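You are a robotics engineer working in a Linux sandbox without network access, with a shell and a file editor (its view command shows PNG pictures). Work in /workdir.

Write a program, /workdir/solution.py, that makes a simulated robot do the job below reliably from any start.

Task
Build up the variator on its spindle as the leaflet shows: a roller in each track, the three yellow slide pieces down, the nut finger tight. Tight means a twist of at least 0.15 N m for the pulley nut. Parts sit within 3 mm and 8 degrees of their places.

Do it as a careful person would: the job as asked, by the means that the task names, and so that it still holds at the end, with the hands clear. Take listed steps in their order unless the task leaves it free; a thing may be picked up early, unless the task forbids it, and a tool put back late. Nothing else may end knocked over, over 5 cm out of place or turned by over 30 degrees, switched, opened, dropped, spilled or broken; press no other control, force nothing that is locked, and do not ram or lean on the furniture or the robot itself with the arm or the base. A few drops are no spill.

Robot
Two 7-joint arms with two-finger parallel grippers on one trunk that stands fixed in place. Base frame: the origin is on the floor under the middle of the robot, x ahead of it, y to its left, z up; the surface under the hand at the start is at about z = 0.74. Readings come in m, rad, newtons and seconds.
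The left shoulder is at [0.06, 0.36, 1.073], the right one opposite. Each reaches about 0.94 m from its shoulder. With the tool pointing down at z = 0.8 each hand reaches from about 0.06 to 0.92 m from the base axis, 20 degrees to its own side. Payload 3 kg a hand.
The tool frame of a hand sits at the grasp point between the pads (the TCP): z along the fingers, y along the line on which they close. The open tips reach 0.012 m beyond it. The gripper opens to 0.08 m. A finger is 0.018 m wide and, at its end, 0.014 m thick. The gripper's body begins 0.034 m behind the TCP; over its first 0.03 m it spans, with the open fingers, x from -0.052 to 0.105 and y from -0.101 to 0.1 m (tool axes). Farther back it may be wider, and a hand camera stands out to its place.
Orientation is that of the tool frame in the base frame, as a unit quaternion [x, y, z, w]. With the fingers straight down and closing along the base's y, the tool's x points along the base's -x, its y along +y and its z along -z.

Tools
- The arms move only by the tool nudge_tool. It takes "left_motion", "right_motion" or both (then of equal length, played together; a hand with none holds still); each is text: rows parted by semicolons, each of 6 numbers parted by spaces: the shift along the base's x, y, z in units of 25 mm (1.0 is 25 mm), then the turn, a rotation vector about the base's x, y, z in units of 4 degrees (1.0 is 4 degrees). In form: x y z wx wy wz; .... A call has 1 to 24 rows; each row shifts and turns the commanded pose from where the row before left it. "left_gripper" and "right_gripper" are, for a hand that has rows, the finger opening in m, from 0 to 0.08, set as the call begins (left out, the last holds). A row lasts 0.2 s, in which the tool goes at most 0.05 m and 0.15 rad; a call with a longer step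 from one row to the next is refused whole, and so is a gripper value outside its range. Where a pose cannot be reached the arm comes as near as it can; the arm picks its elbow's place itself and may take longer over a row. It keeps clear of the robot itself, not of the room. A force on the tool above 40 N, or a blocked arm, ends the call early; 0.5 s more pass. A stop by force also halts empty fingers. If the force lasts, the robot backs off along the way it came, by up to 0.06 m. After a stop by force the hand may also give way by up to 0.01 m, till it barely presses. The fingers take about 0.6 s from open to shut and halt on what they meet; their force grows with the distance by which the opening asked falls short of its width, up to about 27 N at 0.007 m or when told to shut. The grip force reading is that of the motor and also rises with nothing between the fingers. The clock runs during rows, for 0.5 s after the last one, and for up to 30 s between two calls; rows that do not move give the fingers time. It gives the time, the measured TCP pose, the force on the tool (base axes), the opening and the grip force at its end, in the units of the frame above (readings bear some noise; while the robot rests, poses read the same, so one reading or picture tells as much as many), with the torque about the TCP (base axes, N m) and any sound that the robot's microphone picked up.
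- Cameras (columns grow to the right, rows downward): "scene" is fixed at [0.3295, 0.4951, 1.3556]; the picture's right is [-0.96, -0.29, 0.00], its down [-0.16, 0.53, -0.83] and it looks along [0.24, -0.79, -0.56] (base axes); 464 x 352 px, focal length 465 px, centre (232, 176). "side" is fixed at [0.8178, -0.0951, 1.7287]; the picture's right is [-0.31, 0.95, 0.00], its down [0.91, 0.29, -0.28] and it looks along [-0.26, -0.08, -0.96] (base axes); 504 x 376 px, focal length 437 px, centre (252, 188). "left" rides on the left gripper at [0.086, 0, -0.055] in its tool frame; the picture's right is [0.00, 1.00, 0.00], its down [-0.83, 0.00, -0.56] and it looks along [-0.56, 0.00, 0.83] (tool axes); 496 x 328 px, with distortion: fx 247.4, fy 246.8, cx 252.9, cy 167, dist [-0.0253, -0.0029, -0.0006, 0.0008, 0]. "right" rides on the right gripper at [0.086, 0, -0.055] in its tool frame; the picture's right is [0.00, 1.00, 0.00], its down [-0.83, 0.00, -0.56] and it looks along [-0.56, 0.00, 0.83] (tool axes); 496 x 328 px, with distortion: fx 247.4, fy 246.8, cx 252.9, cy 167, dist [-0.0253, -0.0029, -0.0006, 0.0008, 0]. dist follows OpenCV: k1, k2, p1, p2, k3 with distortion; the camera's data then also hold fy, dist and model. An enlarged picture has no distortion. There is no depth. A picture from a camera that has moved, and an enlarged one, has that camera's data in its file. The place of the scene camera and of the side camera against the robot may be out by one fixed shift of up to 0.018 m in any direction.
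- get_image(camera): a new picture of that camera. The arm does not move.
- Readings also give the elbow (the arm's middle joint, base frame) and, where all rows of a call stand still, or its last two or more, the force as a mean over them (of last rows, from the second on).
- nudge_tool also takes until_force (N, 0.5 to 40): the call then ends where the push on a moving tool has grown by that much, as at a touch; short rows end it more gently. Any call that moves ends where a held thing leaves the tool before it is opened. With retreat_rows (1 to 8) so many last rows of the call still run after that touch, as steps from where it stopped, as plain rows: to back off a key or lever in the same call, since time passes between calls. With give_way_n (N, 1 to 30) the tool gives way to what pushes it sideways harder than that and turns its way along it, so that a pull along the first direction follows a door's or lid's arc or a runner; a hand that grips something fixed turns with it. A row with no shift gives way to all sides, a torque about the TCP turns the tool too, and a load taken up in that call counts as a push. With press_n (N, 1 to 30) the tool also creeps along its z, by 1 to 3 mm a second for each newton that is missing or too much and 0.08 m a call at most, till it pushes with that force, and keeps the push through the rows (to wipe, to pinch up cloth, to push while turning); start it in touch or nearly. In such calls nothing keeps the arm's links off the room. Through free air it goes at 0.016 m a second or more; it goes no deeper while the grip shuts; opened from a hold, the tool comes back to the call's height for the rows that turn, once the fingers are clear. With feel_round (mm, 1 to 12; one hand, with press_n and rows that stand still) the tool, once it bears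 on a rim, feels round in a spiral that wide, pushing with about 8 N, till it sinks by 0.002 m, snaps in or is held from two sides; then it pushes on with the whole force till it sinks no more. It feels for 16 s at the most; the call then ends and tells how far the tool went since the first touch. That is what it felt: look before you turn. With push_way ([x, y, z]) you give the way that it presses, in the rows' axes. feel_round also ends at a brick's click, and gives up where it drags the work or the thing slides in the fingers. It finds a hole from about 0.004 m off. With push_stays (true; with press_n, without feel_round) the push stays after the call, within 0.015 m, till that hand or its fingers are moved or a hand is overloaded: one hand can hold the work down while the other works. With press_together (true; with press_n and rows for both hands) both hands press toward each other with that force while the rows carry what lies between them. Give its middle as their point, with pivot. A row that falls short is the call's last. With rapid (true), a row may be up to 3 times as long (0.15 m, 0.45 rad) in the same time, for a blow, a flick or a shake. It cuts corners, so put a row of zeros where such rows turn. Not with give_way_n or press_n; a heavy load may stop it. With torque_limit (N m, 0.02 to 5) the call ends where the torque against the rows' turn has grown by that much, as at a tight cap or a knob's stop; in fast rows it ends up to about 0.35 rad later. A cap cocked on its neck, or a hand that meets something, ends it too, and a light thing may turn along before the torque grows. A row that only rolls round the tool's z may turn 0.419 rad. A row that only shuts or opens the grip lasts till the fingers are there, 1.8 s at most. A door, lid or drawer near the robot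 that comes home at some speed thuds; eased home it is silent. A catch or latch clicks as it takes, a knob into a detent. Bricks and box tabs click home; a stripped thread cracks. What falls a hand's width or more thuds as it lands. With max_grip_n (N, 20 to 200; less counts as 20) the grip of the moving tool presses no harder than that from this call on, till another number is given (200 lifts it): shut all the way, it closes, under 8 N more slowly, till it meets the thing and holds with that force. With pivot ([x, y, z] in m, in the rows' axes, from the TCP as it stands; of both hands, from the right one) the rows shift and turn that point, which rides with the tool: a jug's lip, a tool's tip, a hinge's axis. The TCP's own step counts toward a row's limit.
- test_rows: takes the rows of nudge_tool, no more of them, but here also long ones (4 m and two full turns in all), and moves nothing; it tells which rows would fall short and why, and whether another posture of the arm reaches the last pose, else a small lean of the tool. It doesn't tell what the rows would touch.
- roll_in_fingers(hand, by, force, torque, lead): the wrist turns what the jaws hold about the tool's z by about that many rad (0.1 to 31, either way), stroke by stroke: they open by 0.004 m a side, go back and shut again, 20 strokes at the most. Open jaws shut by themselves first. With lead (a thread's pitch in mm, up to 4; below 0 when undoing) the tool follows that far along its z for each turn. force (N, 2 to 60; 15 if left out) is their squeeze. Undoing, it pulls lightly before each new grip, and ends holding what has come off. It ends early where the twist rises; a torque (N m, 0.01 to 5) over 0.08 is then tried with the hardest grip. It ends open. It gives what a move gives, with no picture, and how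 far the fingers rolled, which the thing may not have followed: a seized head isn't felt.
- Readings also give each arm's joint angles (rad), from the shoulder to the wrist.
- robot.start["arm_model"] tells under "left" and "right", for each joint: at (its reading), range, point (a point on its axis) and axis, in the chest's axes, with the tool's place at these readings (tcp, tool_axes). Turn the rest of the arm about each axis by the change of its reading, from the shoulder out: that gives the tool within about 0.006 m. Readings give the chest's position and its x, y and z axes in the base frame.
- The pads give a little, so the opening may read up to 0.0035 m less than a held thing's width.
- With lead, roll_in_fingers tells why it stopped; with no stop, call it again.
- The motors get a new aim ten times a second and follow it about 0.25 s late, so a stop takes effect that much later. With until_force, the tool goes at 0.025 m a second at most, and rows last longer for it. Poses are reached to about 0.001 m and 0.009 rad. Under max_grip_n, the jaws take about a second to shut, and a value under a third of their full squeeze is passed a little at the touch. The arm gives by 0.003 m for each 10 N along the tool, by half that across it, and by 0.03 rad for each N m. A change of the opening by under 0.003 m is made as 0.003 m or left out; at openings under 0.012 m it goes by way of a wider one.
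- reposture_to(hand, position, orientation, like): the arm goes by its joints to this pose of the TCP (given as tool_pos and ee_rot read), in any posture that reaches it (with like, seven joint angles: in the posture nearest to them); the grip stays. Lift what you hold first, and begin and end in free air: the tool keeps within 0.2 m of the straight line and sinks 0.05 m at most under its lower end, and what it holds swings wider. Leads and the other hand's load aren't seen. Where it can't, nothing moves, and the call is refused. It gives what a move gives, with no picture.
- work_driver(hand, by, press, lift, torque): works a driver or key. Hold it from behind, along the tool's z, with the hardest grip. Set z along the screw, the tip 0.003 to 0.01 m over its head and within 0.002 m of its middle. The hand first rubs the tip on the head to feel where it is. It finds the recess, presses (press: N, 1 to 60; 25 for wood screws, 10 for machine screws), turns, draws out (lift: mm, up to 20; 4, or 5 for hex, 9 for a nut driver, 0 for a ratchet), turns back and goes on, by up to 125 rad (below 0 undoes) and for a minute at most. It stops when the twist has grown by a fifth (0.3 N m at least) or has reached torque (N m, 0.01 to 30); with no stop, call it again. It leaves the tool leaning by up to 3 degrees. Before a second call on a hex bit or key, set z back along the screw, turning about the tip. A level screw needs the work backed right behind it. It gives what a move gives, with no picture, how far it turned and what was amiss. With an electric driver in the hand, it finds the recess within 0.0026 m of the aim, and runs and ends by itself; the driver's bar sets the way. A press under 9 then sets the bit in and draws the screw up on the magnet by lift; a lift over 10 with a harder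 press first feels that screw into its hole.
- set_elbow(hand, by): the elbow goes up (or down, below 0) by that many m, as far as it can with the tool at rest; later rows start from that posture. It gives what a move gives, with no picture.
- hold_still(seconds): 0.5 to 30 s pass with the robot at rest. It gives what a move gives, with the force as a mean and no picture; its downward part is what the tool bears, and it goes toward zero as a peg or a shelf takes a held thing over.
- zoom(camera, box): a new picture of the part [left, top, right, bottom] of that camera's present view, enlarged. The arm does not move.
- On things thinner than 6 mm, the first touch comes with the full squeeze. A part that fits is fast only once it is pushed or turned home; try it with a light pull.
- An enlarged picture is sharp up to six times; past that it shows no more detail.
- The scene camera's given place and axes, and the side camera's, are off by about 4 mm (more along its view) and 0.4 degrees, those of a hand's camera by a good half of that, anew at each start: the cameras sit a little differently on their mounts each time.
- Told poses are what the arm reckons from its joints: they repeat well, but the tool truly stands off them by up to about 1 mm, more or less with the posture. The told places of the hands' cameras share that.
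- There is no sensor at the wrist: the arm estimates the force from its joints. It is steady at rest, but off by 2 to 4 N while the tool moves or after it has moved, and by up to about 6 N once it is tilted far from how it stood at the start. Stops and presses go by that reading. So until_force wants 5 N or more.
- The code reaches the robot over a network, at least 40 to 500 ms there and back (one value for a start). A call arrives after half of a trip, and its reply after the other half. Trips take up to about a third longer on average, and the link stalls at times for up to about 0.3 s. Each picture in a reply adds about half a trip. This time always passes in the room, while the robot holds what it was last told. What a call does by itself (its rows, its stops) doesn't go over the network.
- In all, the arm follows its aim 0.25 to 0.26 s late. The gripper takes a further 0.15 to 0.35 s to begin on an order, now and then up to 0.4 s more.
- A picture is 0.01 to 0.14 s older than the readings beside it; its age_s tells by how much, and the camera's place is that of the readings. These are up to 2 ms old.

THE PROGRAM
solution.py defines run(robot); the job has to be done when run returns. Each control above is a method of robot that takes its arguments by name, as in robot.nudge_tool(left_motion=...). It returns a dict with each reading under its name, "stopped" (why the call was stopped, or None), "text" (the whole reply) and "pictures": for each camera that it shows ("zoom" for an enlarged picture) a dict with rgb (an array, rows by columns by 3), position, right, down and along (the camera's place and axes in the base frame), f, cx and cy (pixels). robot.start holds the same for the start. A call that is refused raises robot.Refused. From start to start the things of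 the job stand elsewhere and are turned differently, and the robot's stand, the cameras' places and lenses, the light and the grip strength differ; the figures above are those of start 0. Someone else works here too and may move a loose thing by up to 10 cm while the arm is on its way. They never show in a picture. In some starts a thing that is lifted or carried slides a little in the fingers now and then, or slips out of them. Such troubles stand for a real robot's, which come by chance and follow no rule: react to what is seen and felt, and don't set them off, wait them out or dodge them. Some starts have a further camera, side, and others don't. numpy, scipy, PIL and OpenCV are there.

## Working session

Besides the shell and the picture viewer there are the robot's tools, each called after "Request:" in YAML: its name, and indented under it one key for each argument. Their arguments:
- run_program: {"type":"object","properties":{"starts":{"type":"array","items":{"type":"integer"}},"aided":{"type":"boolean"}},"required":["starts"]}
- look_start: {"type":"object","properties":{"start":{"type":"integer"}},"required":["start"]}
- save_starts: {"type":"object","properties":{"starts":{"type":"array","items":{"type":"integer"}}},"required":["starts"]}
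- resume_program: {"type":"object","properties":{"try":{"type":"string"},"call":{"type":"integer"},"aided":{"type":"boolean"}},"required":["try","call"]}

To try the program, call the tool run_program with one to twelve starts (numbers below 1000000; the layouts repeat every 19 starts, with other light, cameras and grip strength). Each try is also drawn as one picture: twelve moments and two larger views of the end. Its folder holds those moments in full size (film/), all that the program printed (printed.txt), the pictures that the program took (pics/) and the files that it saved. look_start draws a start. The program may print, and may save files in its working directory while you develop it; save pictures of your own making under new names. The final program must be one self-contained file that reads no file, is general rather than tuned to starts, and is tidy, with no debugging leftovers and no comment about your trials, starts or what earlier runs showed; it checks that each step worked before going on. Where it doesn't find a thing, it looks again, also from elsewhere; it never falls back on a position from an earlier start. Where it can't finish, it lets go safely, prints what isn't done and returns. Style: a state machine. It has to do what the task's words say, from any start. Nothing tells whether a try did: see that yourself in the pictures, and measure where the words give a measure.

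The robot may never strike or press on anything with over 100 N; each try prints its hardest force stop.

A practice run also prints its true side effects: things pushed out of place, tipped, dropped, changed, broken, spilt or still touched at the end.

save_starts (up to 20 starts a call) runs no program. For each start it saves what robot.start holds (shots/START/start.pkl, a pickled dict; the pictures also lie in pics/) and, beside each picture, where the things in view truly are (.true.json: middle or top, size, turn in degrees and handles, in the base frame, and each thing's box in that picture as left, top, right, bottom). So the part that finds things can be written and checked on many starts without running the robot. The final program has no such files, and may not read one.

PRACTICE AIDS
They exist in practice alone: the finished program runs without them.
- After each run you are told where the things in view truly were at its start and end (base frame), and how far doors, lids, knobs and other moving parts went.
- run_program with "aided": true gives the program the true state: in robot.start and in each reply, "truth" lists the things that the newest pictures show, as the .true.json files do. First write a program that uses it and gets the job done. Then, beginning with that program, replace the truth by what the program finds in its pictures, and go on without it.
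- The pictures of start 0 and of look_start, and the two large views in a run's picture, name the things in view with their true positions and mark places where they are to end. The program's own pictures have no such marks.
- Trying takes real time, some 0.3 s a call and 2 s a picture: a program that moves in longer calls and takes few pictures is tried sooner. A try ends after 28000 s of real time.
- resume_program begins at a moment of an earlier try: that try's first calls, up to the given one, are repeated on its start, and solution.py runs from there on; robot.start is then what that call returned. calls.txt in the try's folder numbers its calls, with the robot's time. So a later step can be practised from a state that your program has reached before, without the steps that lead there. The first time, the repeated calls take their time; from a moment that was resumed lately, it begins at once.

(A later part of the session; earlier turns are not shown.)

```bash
        on_the_mat = carry(grasp.tool, both_fingers(TIP_SKIN, grasp.width))[:, 2].min() < bench.table + 1.2 * MM
        arm.creep(raised(arm.aim, -HOVER - 2.5 * MM * on_the_mat))
        if arm.tool[2, 3] > grasp.tool[2, 3] + 1.5 * MM:
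            raise Setback(f'the hand met something above the {kind.name}')
        self.held = planned = inverse(arm.tool) @ grasp.pose
        if not self.see_in_hand() or np.linalg.norm(difference(planned, self.held)[:2] / (3 * MM, 4 * MM)) > 1:
            raise Setback(f'the {kind.name} is not between the fingers')
        arm.open_to(0)
        if not -3.5 * MM < arm.gap - grasp.width < 1.2 * MM:
            gap = arm.gap
            arm.open_to(grasp.width + SPARE)
            raise Setback(f'the fingers shut to {gap / MM:.1f} mm on the {kind.name}')
        self.held, arm.held_gap, self.seat = planned, arm.gap, None
        self.held[1, 3] -= carry(planned, np.multiply(kind.grips[0].centre, MM))[1] * grasp.direct
        part.missed.pop()
        if kind is NUT and grasp.direct and bench.off_spindle(part.middle) < 3 * MM:
            return self.tighten
        arm.move(raised(arm.aim, 30 * MM), 5 * MM)
        return self.fit if grasp.direct else self.set_aside

    def set_aside(self):
        """Sets the held part down where it can be taken better."""
        arm, part, kind = self.arm, self.part, self.part.kind
        self.see_in_hand()
        tool = self.planner.putting_down(part, self.held, arm.gap, self.spots_taken)
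        if tool is None:
            print(f'there is no place to set the {kind.name} down')
            return self.give_up
        self.spots_taken.append(carry(tool @ self.held, kind.shape.middle))
        self.travel(raised(tool, 30 * MM))
        arm.creep(raised(tool, -3 * MM))
        if arm.tool[2, 3] > tool[2, 3] + 5 * MM:
            raise Setback(f'the {kind.name} met something above the table')
        part.pose, part.on_table = kind.at_rest(arm.tool @ self.held, self.bench.table), True
        self.cleared.add(part)
        self.let_go(SPARE)
        print(f'set the {kind.name} aside')
        return self.choose

    def nearest_seat(self):
        """The free seat to which the hand can take the held part with the least turn, or None."""
        seats = self.bench.free_seats(self.part.kind)
        angles, fine = self.planner.workable(seats @ inverse(self.held))
        turn = np.abs(angles[:, 6] - (self.arm.angles[6] if self.part.kind.seat[0] else 0))
        return seats[np.argmin(np.where(fine, turn, np.inf))] if fine.any() else None

    def fit(self):
        """Carries the part over its seat, measures both, and lowers it till it bears."""
        arm, bench, part, kind = self.arm, self.bench, self.part, self.part.kind
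        self.seat = self.nearest_seat()
        if self.seat is None:
            return self.set_aside
        taken = self.held
        self.travel(raised(self.seat @ inverse(taken), (kind.entry + 22) * MM))
        for _ in range(3):
            if not self.see_in_hand():
                raise Setback(f'the {kind.name} does not show in the fingers')
            shift = difference(taken, self.held)
            if np.linalg.norm(shift[:3]) > (2 if kind is ROLLER else 3.5) * MM or np.linalg.norm(shift[3:5]) > 6 * DEG:
                raise Setback(f'the {kind.name} sits {np.linalg.norm(shift[:3]) / MM:.1f} mm and '
                              f'{np.linalg.norm(shift[3:]) / DEG:.0f} degrees off in the fingers')
            if kind.seat[0]:
                self.see_sheave()
                seats = bench.free_seats(kind)
                self.seat = seats[np.argmin(np.linalg.norm(seats[:, :3, 3] - self.seat[:3, 3], axis=1))]
            elif kind is not PLATE:
                self.seat = upright(*self.seat[:3, 3], yaw_of(arm.tool @ self.held))
            tool = self.seat @ inverse(self.held)
            arm.move(raised(tool, arm.aim[2, 3] - tool[2, 3]))
            over = raised(tool, (kind.entry + 3) * MM)
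            if not arm.creep(over):
                arm.settle(over, self.held[:3, 3])
                lowest = max(tool[2, 3], bench.table + ROLLER_TIPS + TIP) if kind is ROLLER else tool[2, 3] - 3 * MM
                arm.creep(raised(arm.aim, lowest - over[2, 3]))
            height = arm.tool[2, 3] - tool[2, 3]
            if height < kind.drop * MM:
                part.pose = self.seat
                if kind is NUT:
                    return self.tighten
                self.let_go(4 * MM if kind is ROLLER else 8 * MM)
                return self.check
            print(f'the {kind.name} stopped {height / MM:.1f} mm above its seat')
            arm.move(raised(arm.aim, (kind.entry + 22) * MM - height), 5 * MM)
        raise Setback(f'the {kind.name} does not go down')

    def check(self):
        part = self.part
        self.seat = None
        if not self.sits_right(part, self.observe(part, 6 * MM + part.kind.entry * MM / 4)):
            raise Setback(f'the {part.kind.name} does not sit right')
        print(f'fitted the {part.kind.name}')
        return self.choose

    def tighten(self):
        """Screws the nut down stroke by stroke, till two tries in a row end at the twist asked for."""
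        arm, nut, firm = self.arm, self.part, 0
        arm.held_gap, self.seat = None, None
        for _ in range(8):
            stop = arm.call('roll_in_fingers', hand='right', by=25, force=15, torque=TWIST, lead=THREAD_PITCH)
            if not self.sits_right(nut, self.picture(NUT.shape, nut.pose, 10 * MM, nut)) and nut not in self.bench.parts:
                break
            firm = firm + 1 if stop and 'torque asked for' in stop else 0
            if firm == 2 and nut.seated:
                self.tight = True
                arm.move(raised(arm.aim, HOVER))
                print('tightened the nut')
                return self.choose
            if firm == 2:
                arm.call('roll_in_fingers', hand='right', by=-4, force=30, lead=-THREAD_PITCH)
                firm = 0
        nut.seated = False
        arm.open_to(NUT.grips[0].width * MM + SPARE)
        raise Setback('the nut does not screw down')

    def inspect(self):
        """Looks at the rollers once more before the plate covers them, and at all that shows at the end."""
        bench, due = self.bench, self.bench.due()
        for part in [part for kind in ((ROLLER,) if due else (PLATE, SLIDE, WASHER, NUT)) for part in bench.seated(kind)]:
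            view = self.observe(part, 6 * MM)
            if part is bench.seated(part.kind)[0] and part.kind.seat[0]:
                self.see_sheave()
            if not self.sits_right(part, view):
                raise Setback(f'the {part.kind.name} no longer sits right')
        self.inspected.add(due)
        return self.choose

    # ------------------------------------------------ setbacks and the end

    def recover(self):
        arm = self.arm
        if not self.calibrated:
            return self.find_spindle
        if arm.aim[2, 3] < self.bench.table + 0.15:
            arm.play(arm.line(raised(arm.aim, 30 * MM), 5 * MM))
        if arm.held_gap:
            return self.set_aside
        if self.seat is not None:
            self.part.pose, self.seat = self.seat, None
            if self.sits_right(self.part, self.observe(self.part, 20 * MM)):
                return self.choose
        on_variator = self.part in self.bench.loose() and self.bench.off_spindle(self.part.middle) < 55 * MM
        return self.choose if on_variator and len(self.part.missed) < 2 else self.survey

    def give_up(self):
        arm = self.arm
        try:
            if arm.held_gap:
                arm.creep(raised(arm.aim, self.bench.table - arm.aim[2, 3]))
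                self.let_go(SPARE)
        except Setback as setback:
            print(f'give_up: {setback}')
        return self.finish

    def finish(self):
        bench = self.bench
        try:
            if bench:
                self.travel(pointing_down(bench.fixture[:3, 3] + (-0.02, 0, 0.2)))
                self.picture(SHEAVE.shape, bench.seats(SHEAVE)[0], 20 * MM)
        except Setback as setback:
            print(f'finish: {setback}')
        undone = [kind.name for kind in STEPS if not bench or len(bench.seated(kind)) < kind.count]
        print('not fitted: ' + ', '.join(undone) if undone else 'the variator is built up and the nut is tight')


def run(robot):
    Job(robot).run()
EOF
cat > dbg.py <<'EOF'


# ---- debugging wrapper
import time as _time
np.set_printoptions(precision=1,suppress=True,linewidth=200)
_log=open('log.txt','w')
_arm=[None]
def LOG(*a):
    t=_arm[0].reading['time'] if _arm[0] else 0
    _log.write(f'{t:6.0f} {_time.process_time():4.0f} '+' '.join(str(round(float(x),2)) if isinstance(x,(float,np.floating)) else str(x) for x in a)+'\n'); _log.flush()
_print=print
def print(*a): LOG('>>',*a); _print(*[str(x)[:110] for x in a]) if not str(a[0]).startswith('fitted') else None
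def six(T,U=np.eye(4)):
    d=difference(U,T); return np.r_[d[:3]/MM,d[3:]/DEG]
def _wrap(cls,name,after):
    f=getattr(cls,name) if cls else globals()[name]
    def g(*a,**k):
        r=f(*a,**k); after(r,*a,**k); return r
    g.__name__=name
    setattr(cls,name,g) if cls else globals().__setitem__(name,g)
def _g(g): return None if not g else (g.part.kind.name,round(float(g.cost)),'direct' if g.direct else 'fetch',(g.tool[:3,3]*1000).round().tolist(),'yaw',round(yaw_of(g.tool@DOWN)/DEG),'lean',round(tilt_of(g.tool@DOWN)/DEG))
_wrap(Job,'__init__',lambda r,s,*a:_arm.__setitem__(0,s.arm))
_wrap(Job,'calibrate',lambda r,s:LOG('calibrated',six(s.arm.mount_error),six(s.bench.fixture),s.mat_tint*100))
_wrap(Job,'survey',lambda r,s:LOG('survey',[k.name for k in STEPS if s.bench.missing(k)],[(p.kind.name[:5],*(p.middle*1000).round().astype(int).tolist(),round(yaw_of(p.pose)/DEG),round(p.kind.askew(p.pose)/DEG)) for p in s.bench.loose()]))
_wrap(Job,'choose',lambda r,s:LOG('choose',r.__name__,_g(s.grasp) if r.__name__=='approach' else ''))
_wrap(Job,'approach',lambda r,s:LOG('approach',r.__name__,six(s.part.pose),s.part.on_table,_g(s.grasp)))
_wrap(Job,'take',lambda r,s:LOG('taken',s.arm.gap*1000))
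_wrap(None,'looks_like',lambda r,v,k,f,t:LOG('  looks',k.name,f.score,r))
_wrap(Arm,'creep',lambda r,s,T:LOG('  creep',r,six(s.tool,T),np.array(s.reading['right_force'])) if r else None)
_sih=Job.see_in_hand
_bf=best_fit
_last=[0]
def best_fit(*a,**k):
    r=_bf(*a,**k); _last[0]=r.score; return r
def _see(s):
    h=s.held.copy(); r=_sih(s); LOG('  in hand',r,_last[0],six(s.held,h)); return r
Job.see_in_hand=_see
_wrap(Job,'see_sheave',lambda r,s:LOG('  sheave',_last[0],six(s.bench.seated(SHEAVE)[0].pose,s.bench.fixture)[[0,1,5]]))
_sr=Job.sits_right
def _sits(s,part,view):
    global best_fit
    keep=best_fit; got=[]
    def bf(*a,**k):
        r=keep(*a,**k); got.append(r); return r
    best_fit=bf
    r=_sr(s,part,view); best_fit=keep
    LOG('  sits',part.kind.name,r,six(got[0].pose,part.pose),round((part.pose[2,3]-s.bench.table)*1000-part.kind.seat[1],1)); return r
Job.sits_right=_sits
_wrap(Job,'let_go',lambda r,s,w:LOG('  let go at',six(raised(s.arm.tool,-HOVER)@s.held,s.part.pose)))
def _call(r,s,control,*a,**k):
    if control=='roll_in_fingers': LOG('  roll',r,s.reading.get('fingers rolled'),six(s.tool)[:3],s.gap*1000)
    elif r and 'as much as was asked' not in r: LOG('  STOP',control,r,six(s.tool),s.reading.get('stops so far'))
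    for key in s.reading:
        if 'sound' in key or 'heard' in key: LOG('  SOUND',key,s.reading[key])
_wrap(Arm,'call',_call)
EOF
cat > build.sh <<'EOF'
#!/bin/bash
cd /workdir/dev
cat p1_geometry.py p2_shapes.py p3_seeing.py p4_arm.py p5_bench.py p6_planner.py p7_job.py $@ > ../solution.py
python3 -c "import runpy; runpy.run_path('../solution.py')"; rm -f log.txt
EOF
chmod +x build.sh; ./build.sh dbg.py; wc ../solution.py
```

```text
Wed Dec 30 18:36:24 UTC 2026
 1801 10896 91374 ../solution.py
```

```bash
cd /workdir; ls; ls dev; wc -l dev/p*.py dev/dbg.py; cat dev/build.sh; cat dev/p1_geometry.py
```

```text
dev
pics
runs
shots
solution.py
start0
build.sh
dbg.py
e1.py
e10.py
e2.py
e3.py
e4.py
e5.py
e6.py
e7.py
e8.py
e9.py
lib0.py
m1.py
m2.py
m3.py
m4.py
m5.py
mont.py
off.py
p1_geometry.py
p2_shapes.py
p3_seeing.py
p4_arm.py
p5_bench.py
p6_planner.py
p7_job.py
t1.py
t2.py
t3.py
vis.py
  183 dev/p1_geometry.py
  241 dev/p2_shapes.py
  256 dev/p3_seeing.py
  193 dev/p4_arm.py
  217 dev/p5_bench.py
  205 dev/p6_planner.py
  451 dev/p7_job.py
   55 dev/dbg.py
 1801 total
#!/bin/bash
cd /workdir/dev
cat p1_geometry.py p2_shapes.py p3_seeing.py p4_arm.py p5_bench.py p6_planner.py p7_job.py $@ > ../solution.py
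python3 -c "import runpy; runpy.run_path('../solution.py')"; rm -f log.txt
"""Builds up a variator on its spindle with the right arm.

The hand camera is calibrated on the spindle, every part is found by matching its shape to the
edges in enlarged pictures, and a state machine takes the parts through the leaflet's steps:
boss, sliding sheave, six rollers, ramp plate, three slide pieces, washer, nut.
"""
from collections import namedtuple
from dataclasses import dataclass, field

import cv2
import numpy as np
from scipy.spatial.transform import Rotation

MM = 0.001
DEG = np.pi / 180
UP = np.array([0.0, 0.0, 1.0])


# ---------------------------------------------------------------- geometry

def unit(v):
    v = np.asarray(v, float)
    return v / np.maximum(np.linalg.norm(v, axis=-1, keepdims=True), 1e-12)


def pose(position=(0, 0, 0), turn=(0, 0, 0)):
    """A 4 x 4 pose, or a stack of them, from positions and rotation vectors."""
    position, turn = np.broadcast_arrays(np.asarray(position, float), np.asarray(turn, float))
    T = np.tile(np.eye(4), position.shape[:-1] + (1, 1))
    T[..., :3, :3] = Rotation.from_rotvec(np.array(turn)).as_matrix()
    T[..., :3, 3] = position
    return T


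def frame(position, axes):
    """A pose from a position and its three axes."""
    return pose(position, Rotation.from_matrix(np.array(axes, float).T).as_rotvec())


def upright(x, y, z, yaw=0.0):
    return pose((x, y, z), (0, 0, yaw))


def inverse(T):
    return np.linalg.inv(T)


def carry(T, points):
    shift = T[:3, 3] if T.ndim == 2 else T[:, None, :3, 3]
    return np.asarray(points) @ np.swapaxes(T[..., :3, :3], -1, -2) + shift


def stepped(T, step):
    """T shifted by step[:3] and turned about its own origin by step[3:], in the outer axes."""
    moved = pose(T[:3, 3] + step[:3], step[3:])
    moved[:3, :3] = moved[:3, :3] @ T[:3, :3]
    return moved


def wrapped(angle, period=2 * np.pi):
    return (angle + period / 2) % period - period / 2


def yaw_of(T):
    return np.arctan2(T[..., 1, 0] - T[..., 0, 1], T[..., 0, 0] + T[..., 1, 1])


def tilt_of(T):
    return np.arccos(np.clip(T[..., 2, 2], -1, 1))


def difference(T, U):
    """The step that takes T to U."""
    turn = Rotation.from_matrix(U[..., :3, :3] @ np.swapaxes(T[..., :3, :3], -1, -2)).as_rotvec()
    return np.concatenate([U[..., :3, 3] - T[..., :3, 3], turn], axis=-1)


def turn_onto(a, b):
    """The least turn that takes the direction a to b, as a rotation vector."""
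    axis = np.cross(a, b) + (1e-9, 0, 0)
    return unit(axis) * np.arctan2(np.linalg.norm(axis), np.dot(a, b))


def raised(T, height):
    return pose(np.multiply.outer(height, UP)) @ T


def ring(radius, z, count=48):
    a = np.arange(count) * 2 * np.pi / count
    return np.c_[radius * np.cos(a), radius * np.sin(a), np.full(count, float(z))]


def lathe(profile, count=48):
    return np.array([ring(r, z, count) for r, z in profile])


def capped(rings):
    rings = np.array(rings, float)
    ends = [np.broadcast_to(r.mean(0), r.shape)[None] for r in (rings[0], rings[-1])]
    return np.concatenate([ends[0], rings, ends[1]])


def rectangle(x0, x1, y0, y1, z):
    return [(x0, y0, z), (x1, y0, z), (x1, y1, z), (x0, y1, z)]


def block(x0, x1, y0, y1, z0, z1):
    return capped([rectangle(x0, x1, y0, y1, z0), rectangle(x0, x1, y0, y1, z1)])


def spun(solid, degrees):
    return carry(upright(0, 0, 0, np.radians(degrees)), solid)


class Shape:
    """A body made of lofts (stacks of rings, in mm), with the edges that a camera can see of it."""

    def __init__(self, solids, spacing):
        ends, normals, triangles = [], [], []
        for solid in solids:
            a = np.asarray(solid, float) * MM
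            b = np.roll(a, -1, 1)
            n = unit(np.cross(b[1:] - a[:-1], a[1:] - b[:-1]))
            ends += [np.stack([a[1:-1], b[1:-1]], 2), np.stack([a[:-1], a[1:]], 2)]
            normals += [np.stack([n[:-1], n[1:]], 2), np.stack([np.roll(n, 1, 1), n], 2)]
            triangles += [np.stack([a[:-1], b[:-1], b[1:]], 2), np.stack([a[:-1], b[1:], a[1:]], 2)]
        ends = np.concatenate([e.reshape(-1, 2, 3) for e in ends])
        normals = np.concatenate([n.reshape(-1, 2, 3) for n in normals])
        triangles = np.concatenate([t.reshape(-1, 3, 3) for t in triangles])
        area = np.linalg.norm(np.cross(triangles[:, 1] - triangles[:, 0], triangles[:, 2] - triangles[:, 0]), axis=1)
        self.triangles = triangles[area > 1e-11]
        self.corners = np.unique(self.triangles.reshape(-1, 3).round(6), axis=0)
        self.middle = (self.corners.min(0) + self.corners.max(0)) / 2
        self.radius = np.linalg.norm(self.corners - self.middle, axis=1).max()
        run = ends[:, 1] - ends[:, 0]
        length = np.linalg.norm(run, axis=1)
        bend = np.sum(normals[:, 0] * normals[:, 1], axis=1)
        real = (length > 1e-5) & (bend < 0.9999) & (np.linalg.norm(normals, axis=2).min(1) > 0.5)
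        counts = np.where(real, np.maximum(1, np.round(length / (spacing * MM))), 0).astype(int)
        edge = np.repeat(np.arange(len(ends)), counts)
        share = (np.arange(len(edge)) - np.repeat(np.cumsum(counts) - counts, counts) + 0.5) / counts[edge]
        self.points = ends[edge, 0] + run[edge] * share[:, None]
        self.tangents = unit(run[edge])
        self.normals = normals[edge]
        self.crease = bend[edge] < 0.9

    def skin(self, spacing):
        """Points all over the surface, about spacing (mm) apart."""
        points = [self.corners]
        for triangle in self.triangles:
            count = int(2 * np.ptp(triangle, axis=0).max() / (spacing * MM)) + 1
            u, v = np.triu_indices(count + 1)
            points.append(np.c_[u, v - u, count - v] @ triangle / count)
        points = np.concatenate(points)
        return points[np.unique(np.round(points / (spacing * MM)), axis=0, return_index=True)[1]]

    def edges(self, T, eye):
        """Indices of the edge points that the body itself does not hide from the eye."""
        facing = np.einsum('ijk,ik->ij', self.normals, self.points - carry(inverse(T), eye))
        index = np.flatnonzero((facing[:, 0] * facing[:, 1] < 0) | self.crease)
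        return index[~self.hides(T, eye, carry(T, self.points[index]))]

    def hides(self, T, eye, points):
        """Which of the points lie behind the body, seen from the eye."""
        to_body = inverse(T)
        eye = carry(to_body, eye)
        rays = carry(to_body, points) - eye
        near = np.linalg.norm(np.cross(unit(rays), self.middle - eye), axis=1) < self.radius
        hidden = np.zeros(len(rays), bool)
        if near.any():
            hidden[near] = self.depth(eye, rays[near]) < 0.997
        return hidden

    def depth(self, eye, rays):
        """How far along each ray, in its own lengths, the body is first met."""
        a, b, c = (self.triangles - eye).transpose(1, 0, 2)
        sides = [np.cross(a, b), np.cross(b, c), np.cross(c, a)]
        volume = np.sum(a * sides[1], axis=1)
        u, v, w = [rays.astype(np.float32) @ (s * np.sign(volume)[:, None]).T.astype(np.float32) for s in sides]
        ray, face = np.nonzero((u > 0) & (v > 0) & (w > 0))
        depth = np.full(len(rays), np.inf)
        np.minimum.at(depth, ray, np.abs(volume[face]) / (u[ray, face] + v[ray, face] + w[ray, face]))
        return depth
```

```bash
cd /workdir; cat dev/p2_shapes.py
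```

```text
# ---------------------------------------------------------------- the shapes of the things, in mm

def fixture_solids():
    return [lathe([(0, 20), (55, 20), (55, 23), (7, 32), (7, 72), (6, 75), (6, 90), (4.55, 92), (0, 92)], 96),
            block(-49.7, 49.7, -49.7, 49.7, 0, 11.8)]


def boss_solids():
    return [lathe([(7.3, 0.85), (8.15, 0), (9.7, 0), (11, 1.3), (11, 28.7), (9.7, 30), (8.15, 30), (7.3, 29.15),
                   (7.3, 0.85)])]


def rib_solids():
    rib = capped([rectangle(43, 53, -2, 2, 12.5), rectangle(43, 53, -2, 2, 38), rectangle(44, 53, -1, 1, 40)])
    return [spun(rib, angle) for angle in (0, 120, 240)]


def sheave_solids():
    """The guide ribs stand at 0, 120 and 240 degrees, the roller tracks at 30 degrees from them."""
    solids = [lathe([(11.3, 0), (16, 0), (55, 10.5), (55, 30.2), (51.9, 30.2), (51.9, 11.5), (16, 11.5), (16, 28.2),
                     (15.4, 28.8), (11.3, 28.8), (11.3, 0)], 72)]
    ramp = capped([[(31, y, 11.5), (51.5, y, 11.5), (51.5, y, 29)] for y in (-7.6, 7.6)])
    for angle in range(30, 390, 60):
        solids += [spun(solid, angle) for solid in
                   (block(16, 51, 7.6, 8.9, 11.5, 22.3), block(16, 51, -8.9, -7.6, 11.5, 22.3), ramp)]
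    return solids + rib_solids()


def roller_solids():
    """The axis lies along y, through the origin."""
    tube = lathe([(3.5, -7), (8.2, -7), (9, -6.2), (9, 6.2), (8.2, 7), (3.5, 7), (3.5, -7)], 40)
    return [carry(pose(turn=(90 * DEG, 0, 0)), tube)]


def plate_solids():
    """The notches lie at 0, 120 and 240 degrees."""
    side = np.arcsin(6.5 / 51)
    third = [(38.7, -6.5, 0), (38.7, 6.5, 0)]
    third += [(51 * np.cos(a), 51 * np.sin(a), 0) for a in np.linspace(side, 120 * DEG - side, 24)]
    outline = np.concatenate([spun(third, angle) for angle in (0, 120, 240)])
    inner, up = outline * 0.25, np.array([0, 0, 4.0])
    return [np.array([inner, outline, outline + up, inner + up]),
            lathe([(15, 3), (15, 4), (15, 13.5), (14.5, 14), (7.8, 14), (7.3, 13.5), (7.3, 0)])]


def slide_solids():
    """The slot opens toward +x."""
    solids = [block(-7, -2.1, -8, 8, 6.3, 15),
              capped([rectangle(-4, -2.1, -4.8, 4.8, 0), rectangle(-5.4, -2.1, -6.1, 6.1, 2),
                      rectangle(-5.4, -2.1, -6.1, 6.1, 6.3)])]
    for k in (1, -1):
        solids += [block(-2.1, 6.5, 2.4 * k, 8 * k, 6.3, 15),
                   capped([rectangle(-2.1, 6.5, 3.1 * k, 4.8 * k, 0), rectangle(-2.1, 6.5, 2.4 * k, 6.1 * k, 2),
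                           rectangle(-2.1, 6.5, 2.4 * k, 6.1 * k, 6.3)])]
    return solids


def washer_solids():
    return [lathe([(6.3, 0), (14, 0), (14, 3), (6.3, 3), (6.3, 0)])]


def nut_solids():
    """Two of the flats face +y and -y."""
    corner = 19 / np.sqrt(3)
    return [lathe([(6, 0), (13, 0), (13, 1.2), (11.8, 2.1), (6, 2.1)]),
            np.array([ring(9, 2, 6), ring(corner, 2.1, 6), ring(corner, 12.4, 6), ring(9, 12.4, 6)]),
            lathe([(9.4, 12.4), (8.9, 13), (6, 13), (6, 0)])]


def pad_solids():
    """One fingertip in the tool's axes, its face at y = 0."""
    return [capped([rectangle(-8.8, 8.8, y0, y1, -7), rectangle(-8.8, 8.8, y0, y1, 8.1), rectangle(-4.5, 4.5, y0, y1, 11)])
            for y0, y1 in ((0, 9.3), (9.3, 14.3))]


def shank_solids():
    return [capped([rectangle(-9, 9, 8, 16, -7), rectangle(-11, 11, 19, 29, -25), rectangle(-11, 11, 12, 29, -38)])]


def palm_solids():
    return [block(-22, 22, -104, 104, -60, -34), block(-32, 32, -104, 104, -105, -60),
            block(-54, -28, -19, 19, -86, -44), block(74, 114, -16, 16, -88, -48), block(32, 74, -12, 12, -100, -64)]


def wrist_solids():
    return [lathe([(0, -270), (58, -270), (58, -105), (0, -105)], 16)]


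FIXTURE = Shape(fixture_solids(), 1.6)
RIBS = Shape(rib_solids(), 0.8)
PAD = Shape(pad_solids(), 0.6)
FINGER = Shape([solid * (1.04, 1.02, 1.04) - (0, 0.2, 0) for solid in pad_solids() + shank_solids()], 2)
PALM = Shape(palm_solids(), 5)
TIP = 12.5 * MM
SPINDLE_TOP = 92 * MM
TIP_SKIN = PAD.skin(3.5) + (0, 0, TIP - PAD.corners[:, 2].max())
ARM_SKIN = np.concatenate([PALM.skin(9), Shape(wrist_solids(), 5).skin(30)])
SHANK_SKIN = Shape(shank_solids(), 2).skin(5)
FIXTURE_POSTS = [(0, 0, 0, 7, 92), (0, 0, 0, 30, 31), (0, 0, 0, 55, 27)]
FIXTURE_POSTS += [(x, y, 0, 10, 16) for x in (-41, 41) for y in (-41, 41)]


def both_fingers(points, gap):
    side = points + (0, gap / 2, 0)
    return np.concatenate([side, side * (1, -1, 1)])


# ---------------------------------------------------------------- the kinds of parts

DOWN = pose(turn=(0, np.pi, 0))
MAT, GREY, GREEN, GOLD, WOOD, UNSEEN = range(6)
X, Y, Z = np.eye(3)
ALL_ROUND = ring(1, 0, 24)
Grip = namedtuple('Grip', 'centre axes width bite')


def pointing_down(position, yaw=0.0, pitch=0.0):
    """A tool pose; at yaw 0 the camera is on the robot's side, and a positive pitch lifts it."""
    return upright(*position, yaw) @ DOWN @ pose(turn=(0, pitch, 0))


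@dataclass(eq=False)
class Kind:
    """What is known of one kind of part. Lengths are in mm and angles in degrees.

    grips: where the pads can take it, along which lines, and how far down the tips go past that place;
        it is fitted with the first one.
    posts: upright tubes (x, y, inner radius, outer radius, top) that enclose it.
    seat: the radius and the height of its place, from the foot of the fixture.
    entry, drop: how far above its place it begins to engage, and from how far it may be let go.
    period: the turn after which it looks the same; spin: the axis about which it is round.
    fallen: the directions that point up when it has fallen over.
    lean: how far it may lean on a rest; tipping: the tilt from which it still drops upright.
    """
    name: str
    shape: Shape
    paint: int
    grips: list
    posts: list
    seat: tuple
    entry: float
    drop: float
    count: int = 1
    period: float = 0
    spin: np.ndarray = None
    fallen: tuple = ()
    lean: float = 0
    tipping: float = 5

    def __post_init__(self):
        self.skin = self.shape.skin(5)

    def up(self, T):
        """The direction in it that points up when it is ready to be fitted."""
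        if self.spin is Y:
            return unit(UP - T[..., 2:3, 1] * T[..., :3, 1] + 1e-6 * T[..., :3, 2])
        return T[..., :3, 2] * (np.where(T[..., 2:3, 2] < 0, -1, 1) if self.spin is Z else 1)

    def askew(self, T):
        return np.arccos(np.clip(self.up(T)[..., 2], -1, 1))

    def plainest(self, T):
        """Among the poses in which a round part looks the same, the one with a level axis across it."""
        if self.spin is None:
            return T
        axis = T[:3, 1] if self.spin is Y else self.up(T)
        level = unit(np.cross(axis + 1e-6 * X, UP))
        axes = [level, axis, np.cross(level, axis)] if self.spin is Y else [np.cross(level, axis), level, axis]
        return frame(carry(T, self.shape.middle), axes) @ pose(-self.shape.middle)

    def standing(self, T, level):
        """The pose moved up or down till the part bears on this level."""
        return raised(T, level - carry(T, self.shape.corners)[:, 2].min())

    def turned(self, T, turn):
        middle = carry(T, self.shape.middle)
        return pose(middle, turn) @ pose(-middle) @ T

    def at_rest(self, T, level):
        """The nearest pose in which it lies still on this level."""
        ups = [self.up(T)] + [T[:3, :3] @ unit(way) for way in self.fallen]
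        return self.standing(self.turned(T, turn_onto(max(ups, key=lambda up: up[2]), UP)), level)

    def ways_to_lie(self, point, level):
        """Rough poses about a point, for all the ways in which it may lie on this level."""
        ready = [upright(0, 0, 0, yaw * DEG) for yaw in np.arange(0, self.period or 1, 12)]
        poses = ready + [pose(turn=self.lean * DEG * axis) @ T for T in ready for axis in ring(1, 0, 8) if self.lean]
        poses += [pose(turn=yaw * DEG * UP) @ pose(turn=turn_onto(unit(way), UP))
                  for way in self.fallen for yaw in (np.arange(0, 360, 15) if way is not self.spin else [0])]
        return [self.standing(pose(point - carry(T, self.shape.middle)) @ T, level) for T in poses]


BOSS = Kind('boss', Shape(boss_solids(), 0.8), GREY,
            [Grip((0, 0, 25), ALL_ROUND, 22, 5.5), Grip((0, 0, 5), [Y, -Y], 22, 5.5)],
            [(0, 0, 0, 11, 30)], seat=(0, 30.7), entry=62, drop=8, spin=Z, fallen=(X,), tipping=20)
SHEAVE = Kind('sliding sheave', Shape(sheave_solids(), 1.5), GREY, [Grip((0, 0, 26.5), ALL_ROUND, 32, 3)],
              [(0, 0, 0, 16, 29), (0, 0, 0, 52, 22.3), (0, 0, 52, 55, 30.2)]
              + [(x, y, 0, 2.5, 40) for radius in (45, 48, 51) for x, y, _ in ring(radius, 0, 3)],
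              seat=(0, 30.4), entry=62, drop=4, period=120)
ROLLER = Kind('roller', Shape(roller_solids(), 0.6), GREEN,
              [Grip((-2.3, 0, 0), [Y, -Y], 14, -3.3), Grip((0, 0, 0), [Y, -Y], 14, 4), Grip((0, 0, 0), [X, -X], 18, 4),
               Grip((0, 0, 0), ALL_ROUND[:, (0, 2, 1)], 18, 3)],
              [(x, y, 0, 5.7, 9) for x in (-4.5, 4.5) for y in (-3.2, 3.2)],
              seat=(28, 50.4), entry=14, drop=9, count=6, period=180, spin=Y, fallen=(Y, -Y), tipping=25)
PLATE = Kind('ramp plate', Shape(plate_solids(), 1.2), GREY, [Grip((0, 0, 10), ALL_ROUND, 30, 4)],
             [(0, 0, 0, 51, 4), (0, 0, 0, 15, 14)], seat=(0, 60.5), entry=32, drop=3, period=120, lean=7)
SLIDE = Kind('slide piece', Shape(slide_solids(), 0.6), GOLD,
             [Grip((0, 0, 11.5), [Y, -Y], 16, 3.2), Grip((-0.25, 0, 11.5), [X, -X], 13.5, 3.2)],
             [(x, y, 0, 4.8, 15) for x in (-3.4, 3) for y in (-4.2, 4.2)],
             seat=(44.6, 57.4), entry=14, drop=2.5, count=3, period=360, fallen=(X, -X, Y, -Y, -Z), tipping=18)
WASHER = Kind('washer', Shape(washer_solids(), 0.6), GREY, [Grip((0, 0, 1.5), ALL_ROUND, 28, 4)],
              [(0, 0, 0, 14, 3)], seat=(0, 74.4), entry=18, drop=8, spin=Z, lean=28, tipping=30)
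NUT = Kind('nut', Shape(nut_solids(), 0.6), GOLD, [Grip((0, 0, 7.5), ALL_ROUND[2::4], 19, 3.8)],
           [(0, 0, 0, 11, 13), (0, 0, 0, 13, 2)], seat=(0, 77.3), entry=15, drop=10.5, period=60,
           fallen=(-Z, (0, 0.96, -0.28)), tipping=40)
STEPS = [BOSS, SHEAVE, ROLLER, PLATE, SLIDE, WASHER, NUT]


@dataclass(eq=False)
class Part:
    kind: Kind
    pose: np.ndarray
    seated: bool = False
    on_table: bool = True
    missed: list = field(default_factory=list)

    @property
    def middle(self):
        return carry(self.pose, self.kind.shape.middle)

    def posts(self):
        """Upright tubes that enclose it, in the base frame."""
        if tilt_of(self.pose) < 4 * DEG:
            posts = np.array(self.kind.posts) * MM
            places = carry(self.pose, posts[:, (0, 1, 4)])
            return np.c_[places[:, :2], posts[:, 2:4], places[:, 2]]
        corners = carry(self.pose, self.kind.shape.corners)
        radius = np.linalg.norm((corners - self.middle)[:, :2], axis=1).max()
        return np.array([[*self.middle[:2], 0, radius, corners[:, 2].max()]])
```

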